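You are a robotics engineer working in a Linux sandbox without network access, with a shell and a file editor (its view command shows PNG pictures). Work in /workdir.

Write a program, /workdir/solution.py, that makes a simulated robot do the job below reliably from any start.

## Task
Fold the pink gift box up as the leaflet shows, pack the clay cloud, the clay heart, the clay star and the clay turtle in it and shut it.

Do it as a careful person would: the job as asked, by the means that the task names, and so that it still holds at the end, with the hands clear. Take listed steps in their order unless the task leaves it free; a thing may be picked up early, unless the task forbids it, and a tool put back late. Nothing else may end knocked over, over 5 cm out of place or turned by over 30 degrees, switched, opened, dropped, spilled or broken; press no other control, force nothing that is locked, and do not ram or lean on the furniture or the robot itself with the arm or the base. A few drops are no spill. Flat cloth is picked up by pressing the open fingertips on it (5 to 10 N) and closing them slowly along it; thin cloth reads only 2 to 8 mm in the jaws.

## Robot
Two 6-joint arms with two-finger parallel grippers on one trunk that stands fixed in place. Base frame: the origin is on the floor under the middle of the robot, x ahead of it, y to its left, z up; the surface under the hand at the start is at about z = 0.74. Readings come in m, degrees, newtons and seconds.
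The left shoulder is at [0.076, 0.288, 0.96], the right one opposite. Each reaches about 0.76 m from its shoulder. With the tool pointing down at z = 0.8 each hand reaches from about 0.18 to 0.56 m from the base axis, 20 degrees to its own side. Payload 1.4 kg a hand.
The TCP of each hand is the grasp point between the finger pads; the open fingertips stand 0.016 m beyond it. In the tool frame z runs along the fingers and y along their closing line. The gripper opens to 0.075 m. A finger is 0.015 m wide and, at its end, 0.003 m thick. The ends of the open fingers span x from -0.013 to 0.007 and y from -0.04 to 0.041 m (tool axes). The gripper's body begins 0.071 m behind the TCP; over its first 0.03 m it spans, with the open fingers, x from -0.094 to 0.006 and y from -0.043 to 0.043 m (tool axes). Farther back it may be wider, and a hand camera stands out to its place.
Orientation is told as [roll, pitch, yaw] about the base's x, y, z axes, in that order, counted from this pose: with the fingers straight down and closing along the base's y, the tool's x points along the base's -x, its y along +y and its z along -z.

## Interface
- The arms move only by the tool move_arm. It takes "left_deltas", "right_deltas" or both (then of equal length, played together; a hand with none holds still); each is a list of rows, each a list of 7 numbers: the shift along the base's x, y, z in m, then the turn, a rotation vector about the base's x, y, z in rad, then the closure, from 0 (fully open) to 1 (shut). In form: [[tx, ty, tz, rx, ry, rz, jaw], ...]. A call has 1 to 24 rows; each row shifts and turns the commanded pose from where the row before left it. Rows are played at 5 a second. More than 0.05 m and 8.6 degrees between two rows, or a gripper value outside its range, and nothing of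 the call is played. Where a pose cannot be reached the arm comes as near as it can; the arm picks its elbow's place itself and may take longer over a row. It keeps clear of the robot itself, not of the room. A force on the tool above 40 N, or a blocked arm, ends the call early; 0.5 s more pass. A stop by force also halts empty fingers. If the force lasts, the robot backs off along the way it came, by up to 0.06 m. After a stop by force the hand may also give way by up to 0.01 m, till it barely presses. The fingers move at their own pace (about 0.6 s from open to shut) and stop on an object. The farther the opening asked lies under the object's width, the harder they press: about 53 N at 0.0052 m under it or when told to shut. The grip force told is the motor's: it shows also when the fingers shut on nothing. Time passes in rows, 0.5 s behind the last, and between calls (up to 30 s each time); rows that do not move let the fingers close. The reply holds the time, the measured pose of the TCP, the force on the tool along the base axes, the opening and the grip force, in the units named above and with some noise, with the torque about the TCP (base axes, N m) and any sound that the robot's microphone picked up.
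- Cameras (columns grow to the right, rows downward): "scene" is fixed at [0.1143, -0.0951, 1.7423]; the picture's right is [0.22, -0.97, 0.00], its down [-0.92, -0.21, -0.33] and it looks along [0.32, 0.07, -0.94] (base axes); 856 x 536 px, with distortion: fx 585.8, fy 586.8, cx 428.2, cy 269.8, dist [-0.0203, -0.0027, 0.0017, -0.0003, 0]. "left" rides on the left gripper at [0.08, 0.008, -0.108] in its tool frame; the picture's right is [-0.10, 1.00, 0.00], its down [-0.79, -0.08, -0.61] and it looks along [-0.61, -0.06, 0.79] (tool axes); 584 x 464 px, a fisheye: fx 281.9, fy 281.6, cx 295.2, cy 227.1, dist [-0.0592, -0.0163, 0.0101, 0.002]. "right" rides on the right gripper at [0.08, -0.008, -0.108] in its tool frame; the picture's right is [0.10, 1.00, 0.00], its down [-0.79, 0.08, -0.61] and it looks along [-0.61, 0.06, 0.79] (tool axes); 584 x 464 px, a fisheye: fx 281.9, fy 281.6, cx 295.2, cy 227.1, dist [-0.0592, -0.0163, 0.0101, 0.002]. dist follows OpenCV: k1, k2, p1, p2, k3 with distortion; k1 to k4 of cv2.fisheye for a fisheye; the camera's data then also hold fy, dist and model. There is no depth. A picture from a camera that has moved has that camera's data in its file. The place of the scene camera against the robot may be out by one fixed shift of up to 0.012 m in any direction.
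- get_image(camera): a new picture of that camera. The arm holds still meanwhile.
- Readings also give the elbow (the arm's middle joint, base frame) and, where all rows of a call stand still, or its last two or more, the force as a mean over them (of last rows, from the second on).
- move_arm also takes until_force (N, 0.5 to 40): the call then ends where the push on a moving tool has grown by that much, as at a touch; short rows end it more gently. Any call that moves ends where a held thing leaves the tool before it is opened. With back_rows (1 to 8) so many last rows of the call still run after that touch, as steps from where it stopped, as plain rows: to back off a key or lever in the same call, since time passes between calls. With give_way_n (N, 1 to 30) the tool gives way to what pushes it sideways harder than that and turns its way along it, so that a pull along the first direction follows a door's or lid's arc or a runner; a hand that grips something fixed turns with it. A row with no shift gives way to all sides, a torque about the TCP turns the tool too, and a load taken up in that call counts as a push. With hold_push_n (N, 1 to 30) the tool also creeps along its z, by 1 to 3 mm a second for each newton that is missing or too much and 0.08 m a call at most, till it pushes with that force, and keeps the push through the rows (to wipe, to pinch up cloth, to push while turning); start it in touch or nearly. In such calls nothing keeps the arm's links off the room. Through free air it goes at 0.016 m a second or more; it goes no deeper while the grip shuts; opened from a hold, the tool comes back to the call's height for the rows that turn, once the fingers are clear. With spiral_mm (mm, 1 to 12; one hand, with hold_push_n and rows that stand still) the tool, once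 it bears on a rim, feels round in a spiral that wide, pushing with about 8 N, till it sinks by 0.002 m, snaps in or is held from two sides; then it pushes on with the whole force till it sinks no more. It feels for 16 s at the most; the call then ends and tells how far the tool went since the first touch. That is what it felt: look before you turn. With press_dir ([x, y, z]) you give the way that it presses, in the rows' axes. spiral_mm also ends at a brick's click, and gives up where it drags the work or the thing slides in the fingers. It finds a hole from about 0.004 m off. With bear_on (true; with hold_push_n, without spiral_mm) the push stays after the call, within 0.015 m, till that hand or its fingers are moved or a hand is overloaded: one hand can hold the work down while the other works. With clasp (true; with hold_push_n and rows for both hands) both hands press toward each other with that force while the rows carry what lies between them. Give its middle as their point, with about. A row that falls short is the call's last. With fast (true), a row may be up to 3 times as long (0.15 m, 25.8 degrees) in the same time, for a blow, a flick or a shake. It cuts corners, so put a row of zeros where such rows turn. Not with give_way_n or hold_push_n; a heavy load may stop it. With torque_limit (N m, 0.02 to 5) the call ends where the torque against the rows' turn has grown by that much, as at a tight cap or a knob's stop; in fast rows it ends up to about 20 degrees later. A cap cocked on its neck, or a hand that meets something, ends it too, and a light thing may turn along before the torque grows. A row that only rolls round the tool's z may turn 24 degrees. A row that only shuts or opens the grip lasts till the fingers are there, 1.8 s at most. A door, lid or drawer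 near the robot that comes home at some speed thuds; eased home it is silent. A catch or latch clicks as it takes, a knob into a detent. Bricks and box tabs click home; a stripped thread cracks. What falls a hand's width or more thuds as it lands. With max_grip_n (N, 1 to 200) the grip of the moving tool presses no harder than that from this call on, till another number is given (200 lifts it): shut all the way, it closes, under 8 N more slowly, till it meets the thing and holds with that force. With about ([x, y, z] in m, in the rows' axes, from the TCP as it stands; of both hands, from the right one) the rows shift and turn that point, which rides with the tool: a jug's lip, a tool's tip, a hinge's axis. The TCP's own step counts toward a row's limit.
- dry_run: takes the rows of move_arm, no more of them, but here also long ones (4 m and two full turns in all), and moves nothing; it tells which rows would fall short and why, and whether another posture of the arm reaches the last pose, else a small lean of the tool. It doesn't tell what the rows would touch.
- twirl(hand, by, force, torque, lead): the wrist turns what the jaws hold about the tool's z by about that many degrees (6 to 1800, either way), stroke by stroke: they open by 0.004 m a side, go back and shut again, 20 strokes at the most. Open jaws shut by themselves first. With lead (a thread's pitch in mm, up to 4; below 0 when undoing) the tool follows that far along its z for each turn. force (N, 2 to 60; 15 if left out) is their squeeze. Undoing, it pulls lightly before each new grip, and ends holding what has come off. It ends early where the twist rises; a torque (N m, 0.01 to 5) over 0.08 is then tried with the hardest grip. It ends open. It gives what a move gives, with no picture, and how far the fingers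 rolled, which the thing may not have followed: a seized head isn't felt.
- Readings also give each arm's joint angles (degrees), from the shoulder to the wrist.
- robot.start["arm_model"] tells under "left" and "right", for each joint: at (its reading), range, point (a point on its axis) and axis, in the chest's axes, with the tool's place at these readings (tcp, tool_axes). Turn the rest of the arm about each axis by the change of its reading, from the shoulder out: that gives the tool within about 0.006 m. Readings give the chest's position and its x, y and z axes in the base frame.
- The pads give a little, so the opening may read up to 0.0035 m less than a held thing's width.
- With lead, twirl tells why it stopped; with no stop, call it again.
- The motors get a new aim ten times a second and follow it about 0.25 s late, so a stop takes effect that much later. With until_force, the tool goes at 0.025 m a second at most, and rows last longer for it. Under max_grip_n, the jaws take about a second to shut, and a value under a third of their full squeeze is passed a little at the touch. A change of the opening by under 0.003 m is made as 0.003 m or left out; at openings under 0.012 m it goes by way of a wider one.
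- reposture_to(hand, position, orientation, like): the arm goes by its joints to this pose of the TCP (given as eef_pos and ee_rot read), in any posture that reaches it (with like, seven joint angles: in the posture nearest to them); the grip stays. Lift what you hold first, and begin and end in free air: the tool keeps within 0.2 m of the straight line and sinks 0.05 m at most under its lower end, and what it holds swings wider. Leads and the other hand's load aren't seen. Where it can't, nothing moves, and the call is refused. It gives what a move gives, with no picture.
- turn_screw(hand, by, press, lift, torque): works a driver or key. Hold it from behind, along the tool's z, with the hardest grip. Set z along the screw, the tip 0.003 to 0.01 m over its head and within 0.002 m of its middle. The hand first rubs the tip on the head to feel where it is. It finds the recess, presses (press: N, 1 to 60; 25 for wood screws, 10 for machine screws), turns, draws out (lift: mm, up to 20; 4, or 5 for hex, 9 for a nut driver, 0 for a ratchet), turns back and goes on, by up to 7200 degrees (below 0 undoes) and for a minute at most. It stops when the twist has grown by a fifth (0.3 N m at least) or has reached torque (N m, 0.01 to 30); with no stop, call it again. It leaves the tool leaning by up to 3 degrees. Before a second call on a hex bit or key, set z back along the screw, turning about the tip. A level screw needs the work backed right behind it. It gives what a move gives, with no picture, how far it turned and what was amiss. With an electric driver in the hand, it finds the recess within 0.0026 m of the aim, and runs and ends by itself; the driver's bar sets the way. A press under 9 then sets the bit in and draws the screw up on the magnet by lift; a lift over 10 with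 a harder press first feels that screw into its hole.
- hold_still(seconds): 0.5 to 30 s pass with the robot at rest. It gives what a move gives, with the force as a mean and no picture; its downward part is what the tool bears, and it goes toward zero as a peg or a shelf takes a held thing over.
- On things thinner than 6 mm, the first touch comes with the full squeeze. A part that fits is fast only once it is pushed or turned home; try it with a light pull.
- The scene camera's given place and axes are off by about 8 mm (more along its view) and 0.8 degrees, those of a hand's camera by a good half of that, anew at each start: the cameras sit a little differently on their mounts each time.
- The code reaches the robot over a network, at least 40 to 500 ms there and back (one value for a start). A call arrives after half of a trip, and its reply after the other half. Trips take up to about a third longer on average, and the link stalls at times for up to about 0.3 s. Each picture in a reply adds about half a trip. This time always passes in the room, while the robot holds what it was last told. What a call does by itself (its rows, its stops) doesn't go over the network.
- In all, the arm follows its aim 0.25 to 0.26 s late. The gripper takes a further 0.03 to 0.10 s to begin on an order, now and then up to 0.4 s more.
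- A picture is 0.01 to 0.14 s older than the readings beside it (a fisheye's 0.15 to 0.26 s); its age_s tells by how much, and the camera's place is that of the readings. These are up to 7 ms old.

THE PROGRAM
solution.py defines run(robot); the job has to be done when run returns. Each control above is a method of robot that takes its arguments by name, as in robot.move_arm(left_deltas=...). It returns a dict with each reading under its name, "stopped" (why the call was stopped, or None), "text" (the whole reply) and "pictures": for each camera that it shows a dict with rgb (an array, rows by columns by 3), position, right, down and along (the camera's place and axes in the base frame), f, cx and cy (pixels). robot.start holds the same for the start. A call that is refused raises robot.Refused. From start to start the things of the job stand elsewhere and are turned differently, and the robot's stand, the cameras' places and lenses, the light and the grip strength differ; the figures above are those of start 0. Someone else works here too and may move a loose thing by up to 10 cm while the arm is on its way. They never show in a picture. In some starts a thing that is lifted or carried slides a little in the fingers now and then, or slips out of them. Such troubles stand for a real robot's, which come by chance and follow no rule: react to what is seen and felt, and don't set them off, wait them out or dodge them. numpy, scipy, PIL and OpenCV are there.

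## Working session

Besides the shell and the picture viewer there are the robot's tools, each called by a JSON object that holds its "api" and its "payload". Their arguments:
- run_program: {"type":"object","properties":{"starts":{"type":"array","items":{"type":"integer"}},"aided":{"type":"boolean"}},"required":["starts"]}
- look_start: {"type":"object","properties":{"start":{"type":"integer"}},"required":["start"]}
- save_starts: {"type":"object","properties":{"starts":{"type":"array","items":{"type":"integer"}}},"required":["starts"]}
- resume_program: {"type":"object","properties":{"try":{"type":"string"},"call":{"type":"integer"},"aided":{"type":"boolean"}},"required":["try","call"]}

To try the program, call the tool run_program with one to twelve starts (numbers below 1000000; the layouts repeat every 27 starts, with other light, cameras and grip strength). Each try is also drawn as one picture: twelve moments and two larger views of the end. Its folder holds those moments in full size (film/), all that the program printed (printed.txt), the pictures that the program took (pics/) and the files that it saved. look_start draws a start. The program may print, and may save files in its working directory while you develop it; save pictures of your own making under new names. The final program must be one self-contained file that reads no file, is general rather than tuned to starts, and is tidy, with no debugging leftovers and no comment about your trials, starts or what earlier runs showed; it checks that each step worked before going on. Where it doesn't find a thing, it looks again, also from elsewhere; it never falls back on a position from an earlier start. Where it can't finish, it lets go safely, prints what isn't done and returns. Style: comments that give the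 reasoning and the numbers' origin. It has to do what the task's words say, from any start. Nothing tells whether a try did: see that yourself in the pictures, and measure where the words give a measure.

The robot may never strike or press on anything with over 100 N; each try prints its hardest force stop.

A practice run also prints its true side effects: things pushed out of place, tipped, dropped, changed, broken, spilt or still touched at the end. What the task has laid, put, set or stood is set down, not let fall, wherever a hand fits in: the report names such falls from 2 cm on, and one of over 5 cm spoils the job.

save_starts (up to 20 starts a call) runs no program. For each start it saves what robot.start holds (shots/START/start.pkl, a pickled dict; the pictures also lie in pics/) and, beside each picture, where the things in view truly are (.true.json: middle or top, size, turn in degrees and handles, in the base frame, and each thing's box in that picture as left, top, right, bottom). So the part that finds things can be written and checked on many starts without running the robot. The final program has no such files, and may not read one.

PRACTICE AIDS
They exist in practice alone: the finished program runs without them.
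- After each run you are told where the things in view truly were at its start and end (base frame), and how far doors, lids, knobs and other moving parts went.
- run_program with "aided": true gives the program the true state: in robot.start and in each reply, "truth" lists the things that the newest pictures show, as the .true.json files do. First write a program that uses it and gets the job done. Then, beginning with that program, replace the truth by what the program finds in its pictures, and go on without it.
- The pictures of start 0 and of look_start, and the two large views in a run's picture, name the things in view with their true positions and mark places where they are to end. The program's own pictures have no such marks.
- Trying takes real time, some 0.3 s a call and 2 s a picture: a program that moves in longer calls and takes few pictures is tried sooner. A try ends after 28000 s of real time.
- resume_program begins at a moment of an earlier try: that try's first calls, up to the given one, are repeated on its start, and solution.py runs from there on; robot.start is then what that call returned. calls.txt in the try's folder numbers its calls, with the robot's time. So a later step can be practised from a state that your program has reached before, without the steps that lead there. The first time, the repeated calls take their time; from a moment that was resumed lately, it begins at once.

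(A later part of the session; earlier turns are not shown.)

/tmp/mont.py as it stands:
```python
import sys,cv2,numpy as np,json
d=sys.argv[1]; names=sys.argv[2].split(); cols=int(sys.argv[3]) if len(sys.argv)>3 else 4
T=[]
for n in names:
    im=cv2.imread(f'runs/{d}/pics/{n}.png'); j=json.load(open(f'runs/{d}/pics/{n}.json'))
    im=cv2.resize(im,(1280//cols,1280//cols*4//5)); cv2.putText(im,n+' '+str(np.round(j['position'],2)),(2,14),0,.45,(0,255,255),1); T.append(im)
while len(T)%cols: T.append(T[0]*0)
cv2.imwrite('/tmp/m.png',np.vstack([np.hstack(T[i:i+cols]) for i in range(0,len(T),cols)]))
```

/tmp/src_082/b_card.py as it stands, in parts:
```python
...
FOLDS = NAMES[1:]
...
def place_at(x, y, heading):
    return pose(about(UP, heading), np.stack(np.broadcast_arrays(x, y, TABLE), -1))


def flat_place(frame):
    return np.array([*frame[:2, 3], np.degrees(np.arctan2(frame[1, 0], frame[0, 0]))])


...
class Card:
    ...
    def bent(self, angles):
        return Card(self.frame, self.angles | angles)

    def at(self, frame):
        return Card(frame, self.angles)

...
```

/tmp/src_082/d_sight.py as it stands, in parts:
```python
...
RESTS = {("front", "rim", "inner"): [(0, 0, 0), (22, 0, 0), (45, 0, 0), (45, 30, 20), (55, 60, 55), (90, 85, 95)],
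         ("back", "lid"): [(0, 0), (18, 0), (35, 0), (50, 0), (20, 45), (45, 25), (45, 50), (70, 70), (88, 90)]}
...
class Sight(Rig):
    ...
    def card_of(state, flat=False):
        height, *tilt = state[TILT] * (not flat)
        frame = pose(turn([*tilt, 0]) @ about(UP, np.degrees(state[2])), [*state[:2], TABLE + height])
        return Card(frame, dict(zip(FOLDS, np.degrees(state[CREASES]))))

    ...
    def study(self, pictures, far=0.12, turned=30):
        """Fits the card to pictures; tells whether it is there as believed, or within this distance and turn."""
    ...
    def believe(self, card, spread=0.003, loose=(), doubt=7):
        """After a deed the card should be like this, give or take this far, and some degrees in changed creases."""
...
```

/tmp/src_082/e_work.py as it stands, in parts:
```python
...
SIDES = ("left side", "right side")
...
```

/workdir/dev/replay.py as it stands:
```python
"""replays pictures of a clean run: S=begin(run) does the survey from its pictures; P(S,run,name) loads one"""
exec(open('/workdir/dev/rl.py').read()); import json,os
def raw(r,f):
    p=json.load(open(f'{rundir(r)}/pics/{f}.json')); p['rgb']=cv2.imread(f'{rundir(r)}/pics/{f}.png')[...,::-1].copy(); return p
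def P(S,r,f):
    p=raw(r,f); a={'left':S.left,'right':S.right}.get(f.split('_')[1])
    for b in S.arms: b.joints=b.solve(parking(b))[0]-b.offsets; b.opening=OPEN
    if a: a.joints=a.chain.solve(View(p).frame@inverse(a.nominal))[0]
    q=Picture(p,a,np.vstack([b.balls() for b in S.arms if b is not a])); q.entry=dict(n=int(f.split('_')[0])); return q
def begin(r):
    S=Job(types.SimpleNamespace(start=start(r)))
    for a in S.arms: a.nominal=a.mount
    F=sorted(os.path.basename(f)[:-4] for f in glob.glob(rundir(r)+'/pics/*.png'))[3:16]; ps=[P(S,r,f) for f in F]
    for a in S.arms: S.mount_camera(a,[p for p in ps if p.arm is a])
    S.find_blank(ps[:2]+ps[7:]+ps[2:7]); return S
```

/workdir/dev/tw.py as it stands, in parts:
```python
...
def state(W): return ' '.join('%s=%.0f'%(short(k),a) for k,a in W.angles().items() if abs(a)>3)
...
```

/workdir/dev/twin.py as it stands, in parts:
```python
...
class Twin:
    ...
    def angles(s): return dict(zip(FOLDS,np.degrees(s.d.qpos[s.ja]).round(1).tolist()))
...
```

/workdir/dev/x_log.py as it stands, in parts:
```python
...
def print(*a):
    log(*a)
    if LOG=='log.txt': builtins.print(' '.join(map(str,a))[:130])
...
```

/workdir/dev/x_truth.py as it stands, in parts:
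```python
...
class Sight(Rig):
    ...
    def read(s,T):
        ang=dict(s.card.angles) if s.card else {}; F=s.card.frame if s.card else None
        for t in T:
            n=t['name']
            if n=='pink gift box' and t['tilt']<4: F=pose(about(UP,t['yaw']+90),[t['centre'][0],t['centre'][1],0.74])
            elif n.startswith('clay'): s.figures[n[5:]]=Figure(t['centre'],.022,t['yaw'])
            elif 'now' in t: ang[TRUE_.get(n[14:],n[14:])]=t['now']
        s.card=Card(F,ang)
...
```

View /tmp/m224.png

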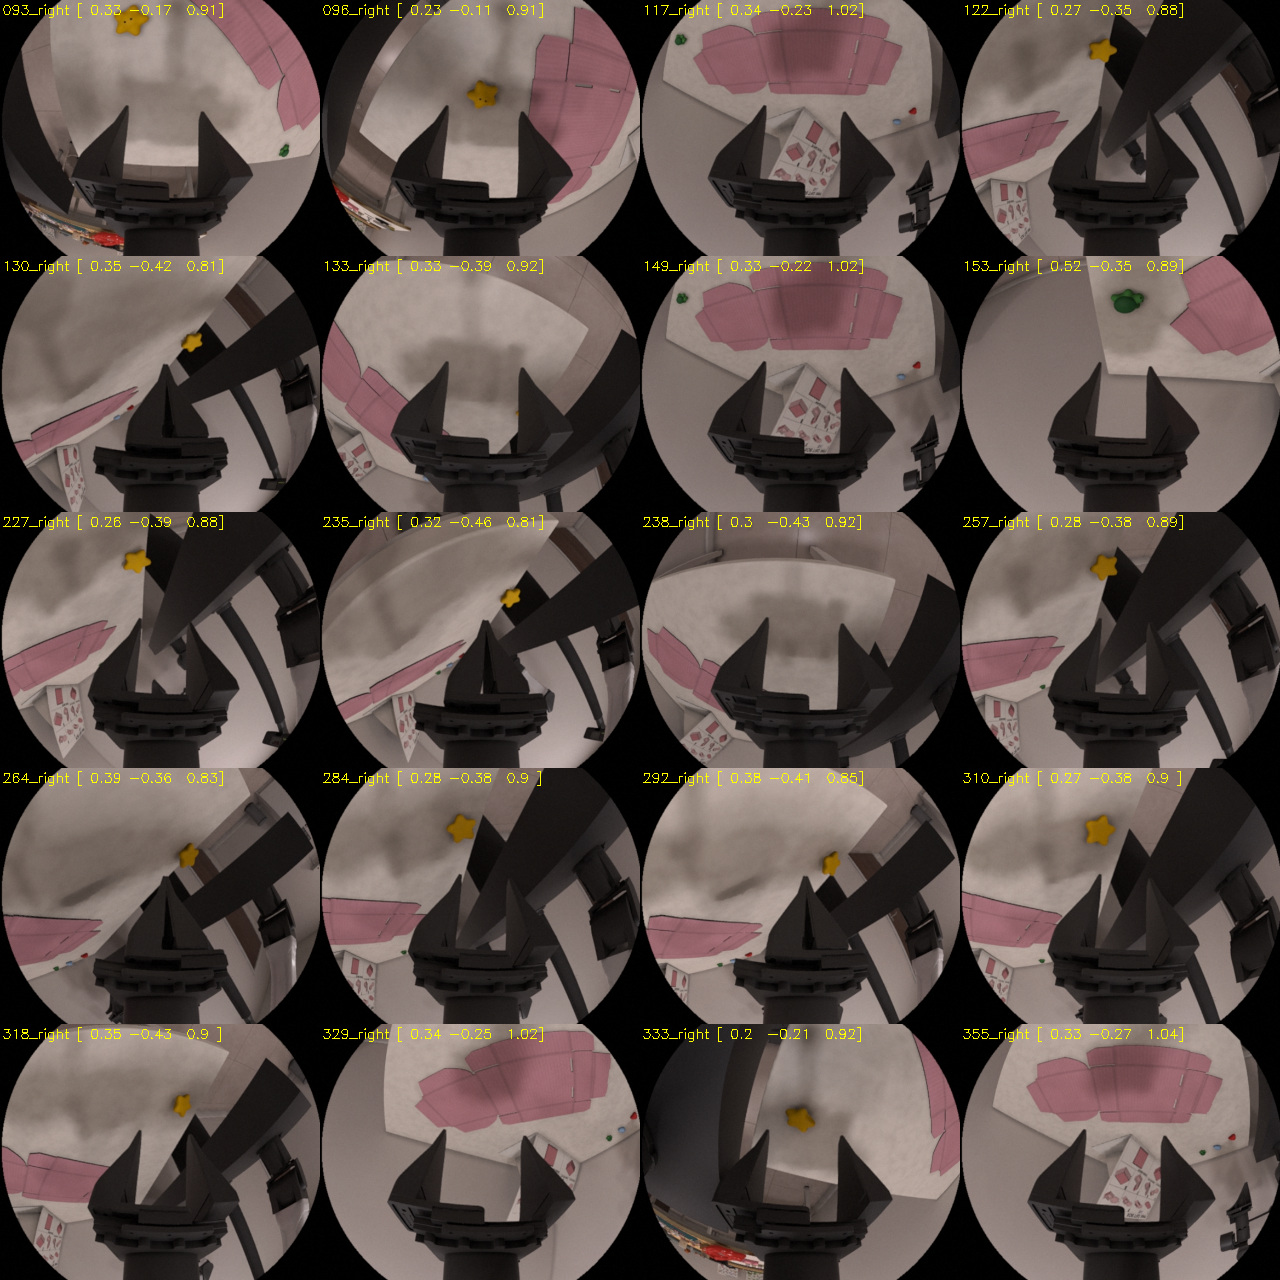

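View /tmp/m219.png

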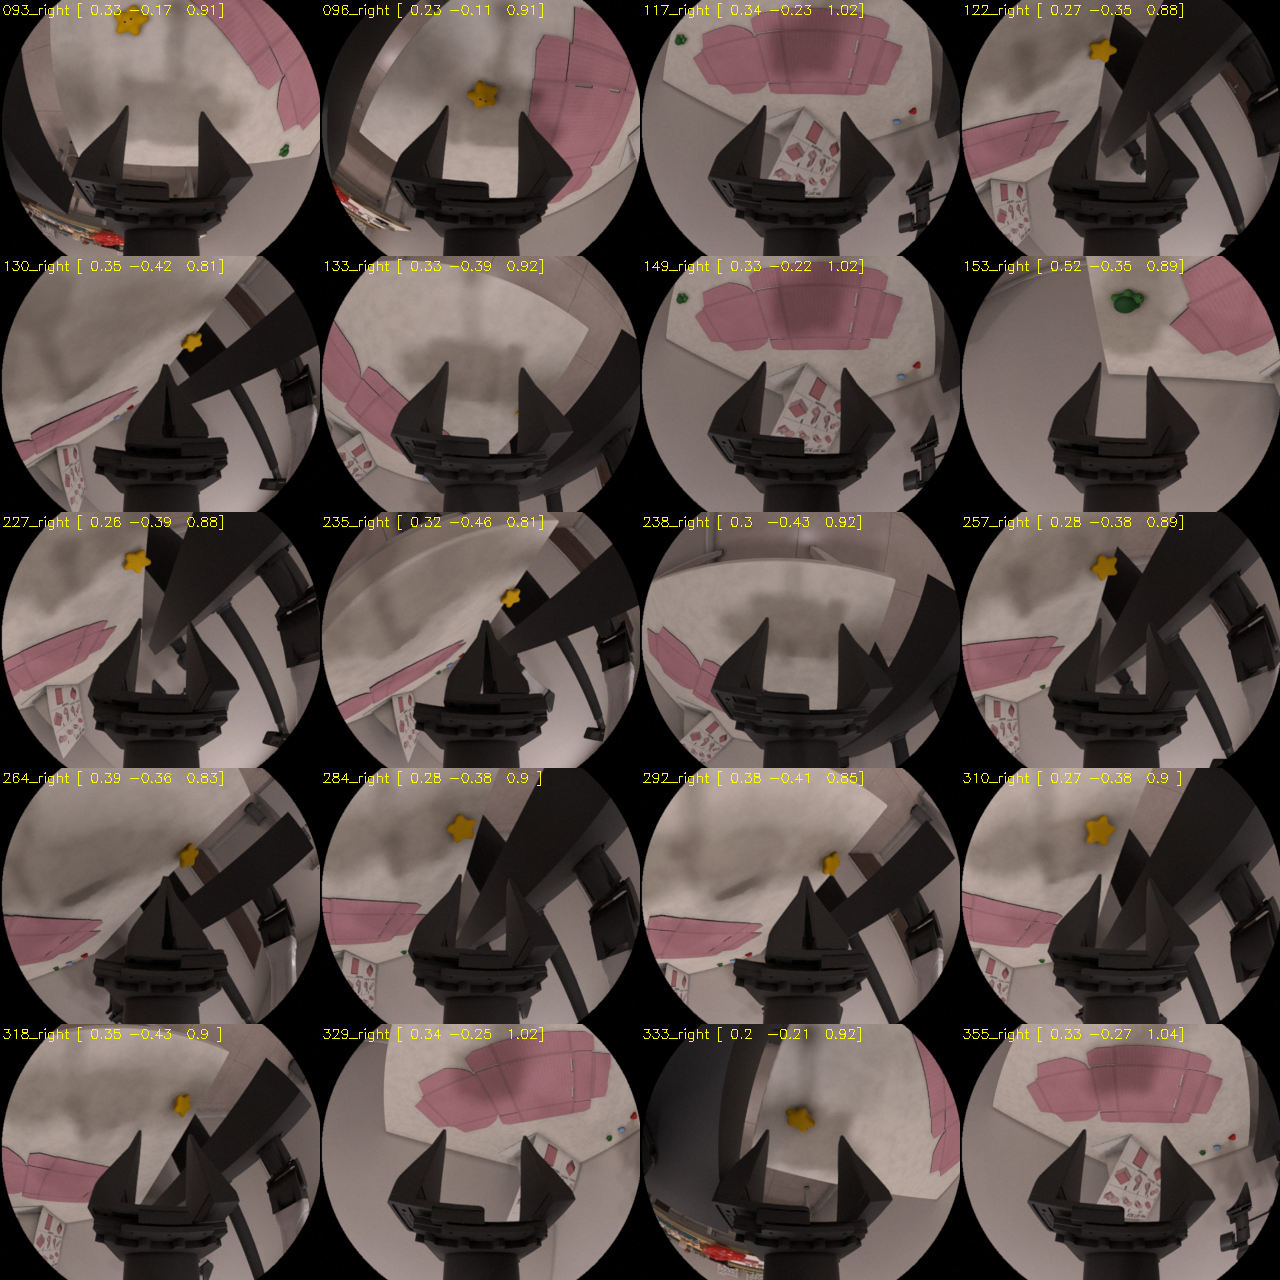

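```bash
cd /workdir; python3 /tmp/mont.py 082_start224 "449_right 453_left 537_left 557_right 561_left 654_left" 3 && cp /tmp/m.png /tmp/m224.png;  python3 /tmp/mont.py 082_start219 "219_right 226_left 266_right 282_left 328_left 430_left" 3 && cp /tmp/m.png /tmp/m219.png; sed -n 80,140p dev/x_log.py; cat dev/rl.py | head -30; sed -n 355,379p src/e_work.py
```

```text
    _steer=Rig.steer
    def steer(s,arm,*a,**k):
        f=_steer(s,arm,*a,**k); peek(s,arm,'steer'); return f
    Rig.steer=steer
    _loosely=Rig.loosely
    def loosely(s,arm,*a,**k):
        _loosely(s,arm,*a,**k)
        if traceback.extract_stack()[-2].name=='lock': peek(s,arm,'squeeze op %.1f g %.1f'%(arm.opening*1e3,arm.grip))
    Rig.loosely=loosely
    _off=Worker.lift_off
    def off(s,arm,*more):
        if traceback.extract_stack()[-2].name in('lock','shut'): peek(s,arm,'off')
        _off(s,arm,*more)
    Worker.lift_off=off
    _leave=Worker.open_and_leave
    def leave(s,arm):
        if 'front' in [x.name for x in traceback.extract_stack()]: peek(s,arm,'leave')
        _leave(s,arm)
    Worker.open_and_leave=leave
if globals().get('MOVEPEEK'):
    _move=Rig.move
    def move(s,paths,*a,**k):
        _move(s,paths,*a,**k); st=[x.name for x in traceback.extract_stack()[-3:-1]]
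        if st[1] in MOVEPEEK or st[1]=='loosely' and st[0] in MOVEPEEK: peek(s,None,'move')
    Rig.move=move
_check=Packer.check_figure
def check(s,arm,name):
    T=parse(s.robot.truth); line=traceback.extract_stack()[-2].lineno; first=getattr(s,'lastcheck',1e9)>=line; s.lastcheck=line
    if first and name in T['figs']:
        y=np.degrees(np.arctan2(*arm.tool[1::-1,1])); s.graspline='   grasp %d %s %s rel %.0f lean %.0f tilt %s at %s tipz %.1f op'%(s.robot.n,name,arm.name,(y-T['yaws'][name][0])%180,np.degrees(np.arccos(-arm.tool[2,2])),T['yaws'][name][1],(apply(inverse(arm.tool),T['figs'][name])*1e3).round(1),(apply(arm.tool,TIP)[2]-TABLE)*1e3)
    elif first: s.graspline='   grasp ?'
    log(s.graspline if first else '      then','%.1f g %.0f'%(arm.opening*1e3,arm.grip)); _check(arm,name)
Packer.check_figure=check
_rebase=Arm.rebase
def rebase(s):
    miss=gap(s.chain.forward(s.goal)[0],s.reading)
    if norm(miss*[1,1,1,.2,.2,.2])>.008: log('   rebase',JOB.robot.n,s.name,(miss[:3]*1e3).round(),np.degrees(miss[3:]).round(1))
    _rebase(s)
Arm.rebase=rebase
_withdraw=Job.withdraw; TROUBLES=[]
def withdraw(s):
    e=sys.exc_info()
    if e[2]: TROUBLES.append(1); log('   at',s.robot.n,[(f.name,f.lineno) for f in traceback.extract_tb(e[2])[1:]])
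    _withdraw(s)
Job.withdraw=withdraw
import sys
_next=Job.next_step
def dump(s): pickle.dump(dict(looks=LOOKS,moves=s.robot.moves),open(SAVE+'log.pkl','wb'))
def next_step(s):
    step=_next(s); r=s.robot; T=parse(r.truth)
    if s.card:
        log('  state',flat_place(s.card.frame).round(3),' '.join('%s=%.0f'%(short(k),a) for k,a in s.card.angles.items() if abs(a)>3))
        if step and ('aside' in step[0] or 'pack' in step[0] or 'first' in step[0]):
            for e in LOOKS: T['figs'].update(e['truth']['figs'])
            log('  figs',' '.join('%s %s%s'%(k,(f.place[:2]*1e3).round().astype(int),((f.place-T['figs'].get(k,f.place))[:2]*1e3).round().astype(int)) for k,f in s.figures.items()))
        if len(LOOKS)==13 and not RESUME: log('  survey',(errors(s,LOOKS[0]['truth'])[0]*[1e3,1e3,1]).round(),'leaflet',s.leaflet and (np.array([s.leaflet[1][0],[s.leaflet[1][0,0],s.leaflet[1][1,1]]])@s.leaflet[0]).ravel().round(2),'left_end %.2f'%s.left_end,[np.degrees(a.offsets).round(1).tolist() for a in s.arms])
    log('STEP',r.n,'t=%.0f'%r.clock,step and step[0]); dump(s)
    s.robot=None; pickle.dump(s,open(SAVE+'job%d.pkl'%r.n,'wb')) if not SAVE else None; s.robot=r
    if STOP and step and STOP(s,r,step[0]): print('DEV STOP before',step[0]); raise SystemExit_
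    return step
Job.next_step=next_step
# helpers for real-run logs
import pickle,sys,time,types,glob
for f in sorted(glob.glob('/workdir/src/[a-g]_*.py')): exec(compile(open(f).read(),f,'exec'))
np.set_printoptions(suppress=True,linewidth=200,precision=2)
class Loader(pickle.Unpickler):
    def persistent_load(s,n): return globals()[n]
def load(p): return Loader(open(p,'rb')).load()
def rundir(r): return r if r.startswith('/') else '/workdir/runs/'+r
def logs(r):
    L=load(rundir(r)+'/log.pkl'); F=sorted(glob.glob(rundir(r)+'/pics/*.png'),key=lambda p:int(p.split('/')[-1].split('_')[0]))
    for e,f in zip(L['looks'][::-1],F[::-1]): e['file']=f
    return L
def start(r): return pickle.load(open('/workdir/shots/%d/start.pkl'%(int(r.split('start' if 'start' in r else 'tw')[1])%27),'rb'))
def job(r,n=None):
    ns=sorted(int(p.split('job')[-1][:-4]) for p in glob.glob(rundir(r)+'/job*.pkl')); n=max(k for k in ns if n is None or k<=n)
    return load(rundir(r)+'/job%d.pkl'%n)
def pic(S,r,e):
    for a in S.arms: a.joints,a.goal,a.offsets,mount,a.opening,a.wanted_opening=e['arms'][a.name]
    p=dict(e['pic'])
    if 'rgb' not in p: p['rgb']=cv2.imread(e['file'])[...,::-1].copy()
    P=Picture(p,{'left':S.left,'right':S.right}.get(e['cam']),np.vstack([a.balls() for a in S.arms if a.name!=e['cam']])); P.entry=e; return P
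def draw(S,p,state=None,tag=''):
    state=S.state if state is None else state
    im=p.rgb[...,::-1].copy(); e=Edges(S.card_of(state),S.camera(p,state)[0],p)
    if len(e.panels):
        m=e.find(np.full(len(e.panels),2.5))
        for c,f,x in zip(e.centres,e.free,m): cv2.circle(im,tuple((c*16).astype(int)),18,((0,200,0) if f else (255,128,0)) if abs(x)<2.5 else (0,0,255),-1,cv2.LINE_AA,4)
    im=cv2.resize(im,(584,464)); cv2.putText(im,'%d %s'%(p.entry['n'],tag),(4,18),0,.6,(0,255,255),2); return im
def sheet(ims,path='/workdir/pics/a.jpg',cols=3,scale=1):
    ims=ims+[0*ims[0]]*(-len(ims)%cols); im=np.vstack([np.hstack(ims[i:i+cols]) for i in range(0,len(ims),cols)]); cv2.imwrite(path,cv2.resize(im,None,fx=scale,fy=scale,interpolation=cv2.INTER_AREA))
    def look_round(self):
        """The card from the scene's camera and from both hands, and the figures anew."""
        self.park(*self.arms)
        for figure in self.figures.values():
            figure.spread = 0.05
        # The scene's camera is too far off to tell creases, but it shows where the hands are to look.
        pictures, before = [self.picture(None)], (self.state.copy(), self.covariance.copy())
        self.study(pictures, 0.24, 177)
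        for arm in self.arms:
            for lean, yaw in ((25, -45), (10, -20), (20, 0)):
                # After a failure the hands look from elsewhere.
                *astray, turned = self.fickle * self.chance.uniform(-1, 1, 4) * [0.12, 0.12, 0.04, 60]
                place = np.clip(self.card.frame[:3, 3] + [-0.03, 0.09 * arm.side, 0.2], [0.3, -0.25, 0], [0.46, 0.2, 1])
                with contextlib.suppress(Trouble):
                    self.travel(arm, upright(place + astray, yaw * arm.side + turned, lean), OPEN)
                    pictures.insert(0, self.picture(arm))
                    break
            self.park(arm)
        self.state, self.covariance = self.reset(PLACE, self.state[PLACE], [0.015, 0.015, 0.07], *before)
        found = self.study(pictures, 0.24, 177)
        for picture in pictures:
            self.spot_figures(picture)
        if not found:
            raise Trouble("the card is not to be made out")
```

View /tmp/m224.png

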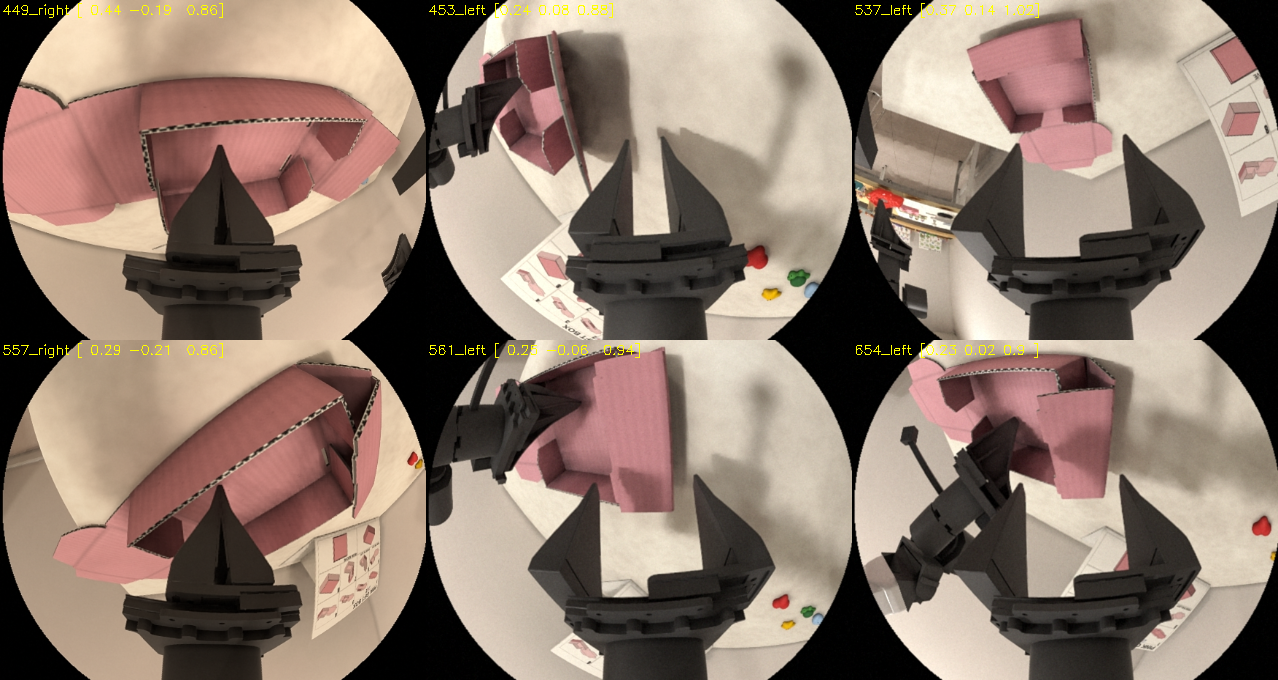

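View /tmp/m219.png

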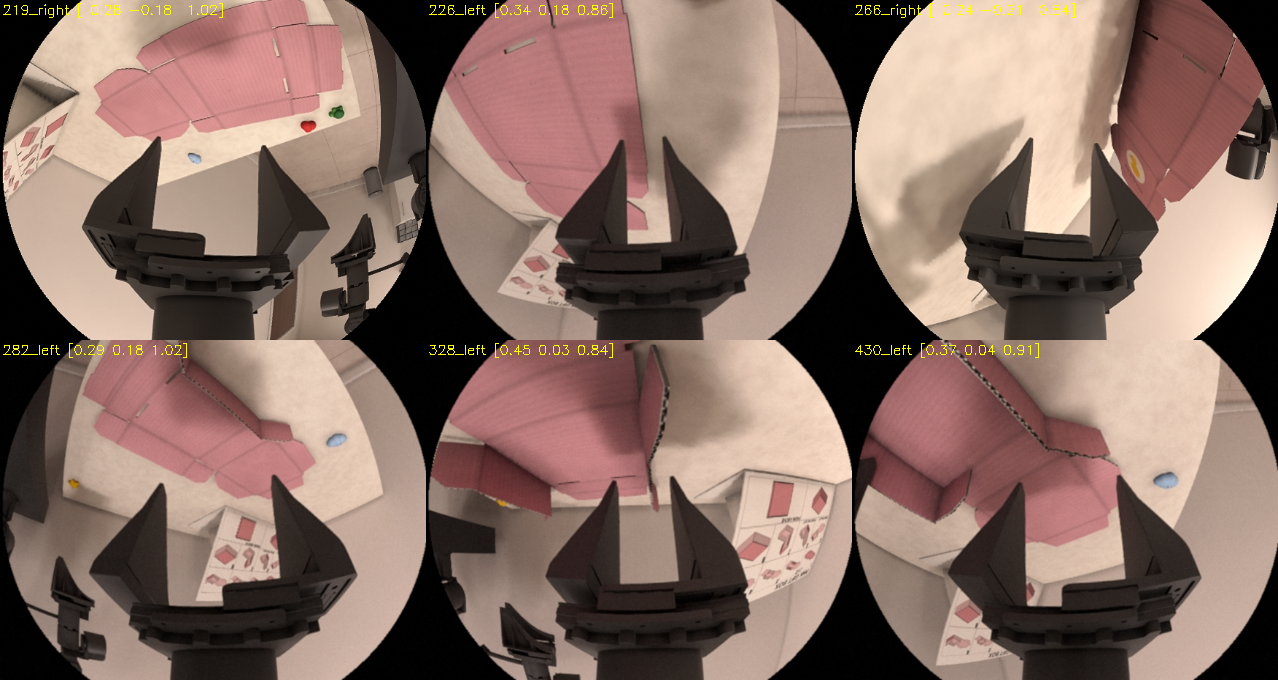

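```bash
cd /workdir; cat > /tmp/r219.py <<'E'
exec(open('/workdir/dev/replay.py').read())
r='082_start219'; S=begin(r); print(flat_place(S.card.frame))
import copy
base=(S.state.copy(),S.covariance.copy())
ang={'left side':88,'right side':88,'left front ear':84,'right front ear':84,'right back ear':90,'left back ear':-10}
for extra in (False,True):
  if extra:
    for n in FOLDS:
        if n.endswith('ear'): RESTS[(n,)]=[-40,-8,15,40,65,88]
  for trio in (['451_left','455_right','448_scene'],['527_left','531_right','524_scene'],['681_left','685_right','678_scene']):
    S.state,S.covariance=base[0].copy(),base[1].copy(); S.card=S.card_of(S.state,flat=True)
    S.believe(S.card.bent(ang).at(place_at(.36,-.094,65)),0.02,['left back ear',*SIDES],30)
    ps=[P(S,r,f) for f in trio]
    ok=S.study(ps,0.24,177)
    print(extra,trio[0],ok,flat_place(S.card.frame),{k:round(v) for k,v in S.card.angles.items() if 'ear' in k or 'side' in k or k=='back'})
E
time python3 /tmp/r219.py; sed -n 383,414p src/e_work.py; grep -n "^AROUND\|^HOVER\|^OPEN" src/*.py
```

```text
[  0.42  -0.06 -99.78]
False 451_left True [ 0.42 -0.07 12.03] {'back': 1, 'left side': 85, 'left front ear': 82, 'left back ear': -40, 'right side': 86, 'right front ear': 84, 'right back ear': 89}
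False 527_left True [ 0.35 -0.1  41.23] {'back': 1, 'left side': 85, 'left front ear': 82, 'left back ear': -41, 'right side': 85, 'right front ear': 83, 'right back ear': 89}
False 681_left True [ 0.36 -0.1  52.53] {'back': 2, 'left side': 85, 'left front ear': 83, 'left back ear': 86, 'right side': 84, 'right front ear': 84, 'right back ear': 89}
True 451_left True [ 0.42 -0.07 12.03] {'back': 1, 'left side': 85, 'left front ear': 82, 'left back ear': -40, 'right side': 86, 'right front ear': 84, 'right back ear': 89}
True 527_left True [ 0.35 -0.1  41.23] {'back': 1, 'left side': 85, 'left front ear': 82, 'left back ear': -41, 'right side': 85, 'right front ear': 83, 'right back ear': 89}
True 681_left True [ 0.36 -0.1  52.53] {'back': 2, 'left side': 85, 'left front ear': 83, 'left back ear': -41, 'right side': 84, 'right front ear': 83, 'right back ear': 89}
    def hover(self, arm, tool, opening):
        """Goes to a pose in the card's axes and looks; follows the card if it proves to be elsewhere."""
        for _ in range(3):
            self.travel(arm, self.card.frame @ tool, opening)
            self.look(arm)
            if norm(gap(arm.tool, self.card.frame @ tool)[:3]) < 0.02:
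                return
        raise Trouble("the card is not where it was seen")

    def clamp(self, arm, aim=None):
        """Shuts the jaws on card. Empty they read 0, on one ply 2.3 mm."""
        arm.wanted_opening = 0
        self.move({arm: aim or arm.aim}, step=0.004, rest=4, max_grip_n=50)
        self.check_grip(arm)

    @staticmethod
    def check_grip(arm):
        if not 0.001 < arm.opening < 0.013:
            raise Trouble(f"the {arm.name} hand has no hold of the card")

    def open_and_leave(self, arm):
        self.move({arm: Aim(arm.aim.tool, opening=arm.wanted_opening)})
        self.jaws(arm, np.clip(arm.opening + 0.014, 0.03, OPEN))
        tools = [backed(arm.aim.tool, distance) for distance in (0.015, 0.03, HOVER)]
        self.move({arm: [Aim(tool) for tool in tools if arm.spare(tool) > 0] or arm.aim}, step=0.015)

    def let_go(self):
        if self.holder:
            arm, self.holder = self.holder.arm, None
            self.open_and_leave(arm)
            self.believe(self.card)

src/c_arm.py:6:OPEN = 0.075
src/e_work.py:6:HOVER = 0.045  # a hand comes in from this far behind its grip
src/e_work.py:10:AROUND = 0.045  # opening of jaws that go round a panel
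real	2m9.859s
user	2m15.544s
sys	0m0.612s
```

```bash
cd /workdir; grep -h -B2 "STEP.*folding . ears" runs/07[06]_*/log.txt runs/069_*/log.txt | grep state | grep -o "[lr]be=-[0-9]*" | cut -d= -f2 | sort -n | uniq -c | tr '\n' ';'; echo; for d in 076_start129 076_start156 076_start143; do echo == $d; grep "peek\|click" runs/$d/log.txt | sed -E 's/\[[^]]*\] tilt [^ ]*//; s/ (back|lid|flap|lbe|rbe|lw|rw)=[-0-9]*//g' | cut -c1-150 | sed -n '6,28p'; done; stat -c '%y %n' runs/082_start218/solution.py runs/082_start*/film.png old/solution_082.py | cut -c12-19,36-; sed -n 140,175p dev/x_log.py; cat dev/build.sh; sed -n '/def loosely/,/def settle/p' src/c_arm.py
```

```text
      6 -27;      1 -26;      3 -19;      2 -17;      4 -15;      5 -14;     19 -13;     27 -12;     30 -11;     52 -10;     18 -9;      6 -8;      4 -7;      7 -6;      9 -5;      2 -4;      1 -3;
== 076_start129
   peek 469 steer  front=88 inner=4 lfe=89 ls=83 rfe=89 rs=82 rim=4
   peek 473 steer  front=91 inner=11 lfe=96 ls=83 rfe=95 rs=82 rim=13
   peek 477 steer  front=92 inner=13 lfe=102 ls=83 rfe=100 rs=82 rim=31
   peek 481 steer  front=91 inner=12 lfe=96 ls=83 rfe=97 rs=82 rim=51
   peek 485 steer  front=88 inner=14 lfe=94 ls=84 rfe=94 rs=84 rim=66
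   peek 489 steer  front=82 inner=12 lfe=89 ls=90 rfe=89 rs=90 rim=93
   peek 493 steer  front=83 inner=19 lfe=89 ls=90 rfe=89 rs=90 rim=90
   peek 497 steer  front=89 inner=42 lfe=90 ls=90 rfe=90 rs=90 rim=97
   peek 499 squeeze op 28.8 g 1.7  front=89 inner=61 lfe=90 ls=90 rfe=90 rs=90 rim=97
   peek 501 squeeze op 8.7 g 38.8  front=90 inner=108 lfe=90 ls=89 rfe=90 rs=88 rim=73
   peek 503 squeeze op 8.7 g 39.1  front=90 inner=108 lfe=90 ls=89 rfe=90 rs=88 rim=72
   peek 505 squeeze op 11.7 g 0.4  front=90 inner=103 lfe=90 ls=89 rfe=90 rs=88 rim=76
   peek 507 squeeze op 11.7 g 0.0  front=90 inner=103 lfe=90 ls=89 rfe=90 rs=89 rim=76
   peek 509 squeeze op 9.3 g 11.6  front=90 inner=103 lfe=90 ls=89 rfe=90 rs=89 rim=77
   !! 510 {'heard': 'click, click'}
   peek 511 squeeze op 9.3 g 11.4  front=90 inner=98 lfe=90 ls=89 rfe=90 rs=89 rim=82
   peek 513 squeeze op 20.1 g 0.0  front=90 inner=97 lfe=90 ls=89 rfe=90 rs=89 rim=82
   peek 518 off  front=90 inner=93 lfe=90 ls=89 rfe=90 rs=89 rim=86
   peek 520 off  front=89 inner=93 lfe=90 ls=89 rfe=90 rs=89 rim=86
   peek 779 off  front=90 inner=94 ls=90 rs=91 rim=86
== 076_start156
   peek 452 steer  front=76 inner=4 lfe=86 ls=80 rfe=87 rs=82 rim=5
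   peek 456 steer  front=89 inner=4 lfe=89 ls=80 rfe=89 rs=82 rim=5
   peek 460 steer  front=92 inner=10 lfe=97 ls=80 rfe=100 rs=82 rim=12
   peek 464 steer  front=92 inner=13 lfe=102 ls=80 rfe=106 rs=82 rim=32
   peek 468 steer  front=91 inner=13 lfe=100 ls=80 rfe=98 rs=82 rim=50
   peek 472 steer  front=89 inner=13 lfe=100 ls=83 rfe=96 rs=84 rim=64
   peek 476 steer  front=84 inner=12 lfe=94 ls=89 rfe=89 rs=89 rim=90
   peek 478 steer  front=86 inner=20 lfe=94 ls=92 rfe=89 rs=90 rim=93
   peek 483 steer  front=88 inner=37 lfe=90 ls=90 rfe=90 rs=90 rim=97
   peek 485 squeeze op 27.1 g 5.2  front=89 inner=61 lfe=90 ls=90 rfe=90 rs=90 rim=96
   peek 487 squeeze op 8.8 g 31.6  front=90 inner=111 lfe=90 ls=88 rfe=90 rs=88 rim=69
   peek 489 squeeze op 8.6 g 31.4  front=90 inner=111 lfe=90 ls=88 rfe=90 rs=88 rim=69
   peek 491 squeeze op 12.3 g 4.3  front=90 inner=107 lfe=90 ls=88 rfe=90 rs=88 rim=70
   peek 493 squeeze op 12.3 g 3.6  front=90 inner=107 lfe=90 ls=88 rfe=90 rs=88 rim=70
   peek 495 squeeze op 8.6 g 33.4  front=90 inner=110 lfe=90 ls=88 rfe=90 rs=88 rim=70
   peek 497 squeeze op 8.6 g 33.1  front=90 inner=110 lfe=90 ls=88 rfe=90 rs=88 rim=71
   peek 499 squeeze op 11.7 g 0.3  front=90 inner=106 lfe=90 ls=88 rfe=90 rs=88 rim=73
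   peek 501 squeeze op 11.7 g 0.5  front=90 inner=105 lfe=90 ls=88 rfe=90 rs=88 rim=74
   peek 503 squeeze op 9.0 g 10.2  front=90 inner=105 lfe=90 ls=89 rfe=90 rs=89 rim=75
   !! 504 {'heard': 'click, click'}
   peek 505 squeeze op 9.0 g 10.9  front=90 inner=100 lfe=90 ls=89 rfe=90 rs=89 rim=81
   peek 507 squeeze op 20.0 g 0.1  front=90 inner=99 lfe=90 ls=89 rfe=90 rs=89 rim=80
   peek 512 off  front=90 inner=96 lfe=90 ls=89 rfe=90 rs=89 rim=83
== 076_start143
   peek 462 steer  front=74 inner=3 lfe=86 ls=79 rfe=86 rs=79 rim=4
   peek 465 steer  front=88 inner=3 lfe=89 ls=79 rfe=89 rs=79 rim=4
   peek 469 steer  front=93 inner=9 lfe=103 ls=79 rfe=103 rs=79 rim=12
   peek 473 steer  front=93 inner=13 lfe=107 ls=79 rfe=108 rs=79 rim=28
   peek 477 steer  front=92 inner=13 lfe=103 ls=79 rfe=102 rs=79 rim=47
   peek 481 steer  front=86 inner=13 lfe=99 ls=82 rfe=98 rs=82 rim=67
   peek 485 steer  front=82 inner=13 lfe=96 ls=90 rfe=96 rs=90 rim=91
   peek 489 steer  front=81 inner=26 lfe=91 ls=91 rfe=91 rs=91 rim=86
   peek 493 steer  front=89 inner=55 lfe=90 ls=90 rfe=90 rs=90 rim=96
   peek 495 squeeze op 28.5 g 4.0  front=89 inner=61 lfe=90 ls=90 rfe=90 rs=90 rim=96
   peek 497 squeeze op 8.6 g 36.7  front=90 inner=108 lfe=90 ls=88 rfe=90 rs=88 rim=73
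   peek 499 squeeze op 8.5 g 38.1  front=90 inner=109 lfe=90 ls=88 rfe=90 rs=88 rim=71
   peek 501 squeeze op 11.5 g 0.3  front=90 inner=104 lfe=90 ls=88 rfe=90 rs=88 rim=75
   peek 503 squeeze op 11.5 g 0.1  front=90 inner=103 lfe=90 ls=88 rfe=90 rs=88 rim=76
   peek 505 squeeze op 9.1 g 10.8  front=90 inner=104 lfe=90 ls=89 rfe=90 rs=89 rim=76
   !! 506 {'stopped': 'stopped in row 6 (left hand): the force on the tool passed its limit at 40 N (the readings are from after the stop); the comman
   peek 508 squeeze op 9.1 g 10.7  front=90 inner=98 lfe=90 ls=89 rfe=90 rs=89 rim=82
   peek 510 squeeze op 20.2 g 0.1  front=90 inner=97 lfe=90 ls=89 rfe=90 rs=89 rim=82
   peek 518 off  front=90 inner=92 lfe=90 ls=89 rfe=90 rs=89 rim=87
   peek 520 off  front=89 inner=92 lfe=90 ls=89 rfe=90 rs=89 rim=87
   peek 725 off  front=90 inner=93 lfe=90 rfe=90 rs=90 rim=86
02:38:23 runs/082_start218/solution.py
00:00:00 runs/082_start218/film.png
00:00:00 runs/082_start219/film.png
00:00:00 runs/082_start220/film.png
00:00:00 runs/082_start221/film.png
00:00:00 runs/082_start224/film.png
00:00:00 runs/082_start230/film.png
00:00:00 runs/082_start231/film.png
00:00:00 runs/082_start233/film.png
00:00:00 runs/082_start236/film.png
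00:00:00 runs/082_start237/film.png
00:00:00 runs/082_start239/film.png
00:00:00 runs/082_start240/film.png
02:37:27 old/solution_082.py
Job.next_step=next_step
class Loader(pickle.Unpickler):
    def find_class(s,m,n): return globals()[n] if n in('Job','Arm','Chain','Card','Figure','Way','Stance') else super().find_class(m,n)
def _reduce(s):
    return dict.fromkeys,([],),None
class Saver(pickle.Pickler):
    def persistent_id(s,o): return o.__name__ if isinstance(o,type) and o.__name__ in('Job','Arm','Chain','Card','Figure','Way','Stance') else None
Loader.persistent_load=lambda s,n: globals()[n]
_dump=pickle.dump
class pickle_:
    load=staticmethod(lambda f: Loader(f).load()); dump=staticmethod(lambda o,f: Saver(f).dump(o))
pickle=pickle_
_init=Job.__init__
def init(s,robot):
    global RESUME
    if isinstance(RESUME,list):
        def dist(c):
            L=[m for m in pickle.load(open('/workdir/runs/%s/log.pkl'%c[0],'rb'))['moves'] if m['n']<=c[1]][-1]
            return abs(L['clock']-robot.start['clock'])/100+sum(norm(np.subtract(L['r'][k],robot.start[k])) for k in('left_eef_pos','right_eef_pos'))*10
        RESUME=min(RESUME,key=dist); log('resumed',RESUME)
    if RESUME:
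        s.__dict__.update(pickle.load(open('/workdir/runs/%s/job%d.pkl'%RESUME,'rb')).__dict__); s.robot=Counted(robot,RESUME[1])
        s.fickle=0
        for a in s.arms if not getattr(s,'mid',None) else (): a.doubts=[1,1/2,1/3]
    else: _init(s,Counted(robot))
    s.robot.job=s; globals()['JOB']=s
Job.__init__=init
_lock=Folder.lock
def lock(s,arm,stance):
    r=s.robot; s.mid=(arm,stance); log('MID',r.n); s.robot=None
    if not SAVE: pickle.dump(s,open('job%d.pkl'%r.n,'wb'))
    s.robot=r; s.mid=None; _lock(s,arm,stance)
Folder.lock=lock
_next2=Job.next_step
def next2(s):
    if getattr(s,'mid',None): m=s.mid; return 'rolling the front over',lambda: s.lock(*m),['front','rim','inner']
#!/bin/sh
# build.sh [python line with dev settings]   |   build.sh final
cd /workdir; cat src/[a-g]_*.py > solution.py
[ "$1" = final ] || { echo "$1" >> solution.py; cat dev/x_log.py >> solution.py; }
python3 -m py_compile solution.py
    def loosely(self, arm, aims, **options):
        """A move in which card slides or snaps. The robot stops at that as at a lost load or a knock; then go on."""
        other = self.other(arm)
        paths, hold = {arm: aims}, other.aim
        patience = 8
        while True:
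            try:
                return self.move(paths, **options)
            except Trouble as trouble:
                patience -= 1 if "left the tool" in str(trouble) else 3 if "40 N" in str(trouble) else patience
                if patience <= 0:
                    raise
                paths = {arm: aims[-1] if isinstance(aims, list) else aims, other: hold}

    def steer(self, arm, aim, force, most=15.0):
        """Takes a fingertip to its aim against a load, by pushing harder while it lags; gives the force it took."""
        for _ in range(3):
            self.loosely(arm, aim.pushing(force), step=0.008)
            place = apply(aim.tool, aim.point)
            miss = place - apply(arm.tool, aim.point)
            if norm(miss) < 0.002:
                break
            levers = arm.chain.jacobian(arm.joints + arm.offsets, place)
            force = force + 0.7 * np.linalg.solve(levers.T / GAINS @ levers, miss)
            force *= min(1, most / norm(force))
        return force
```

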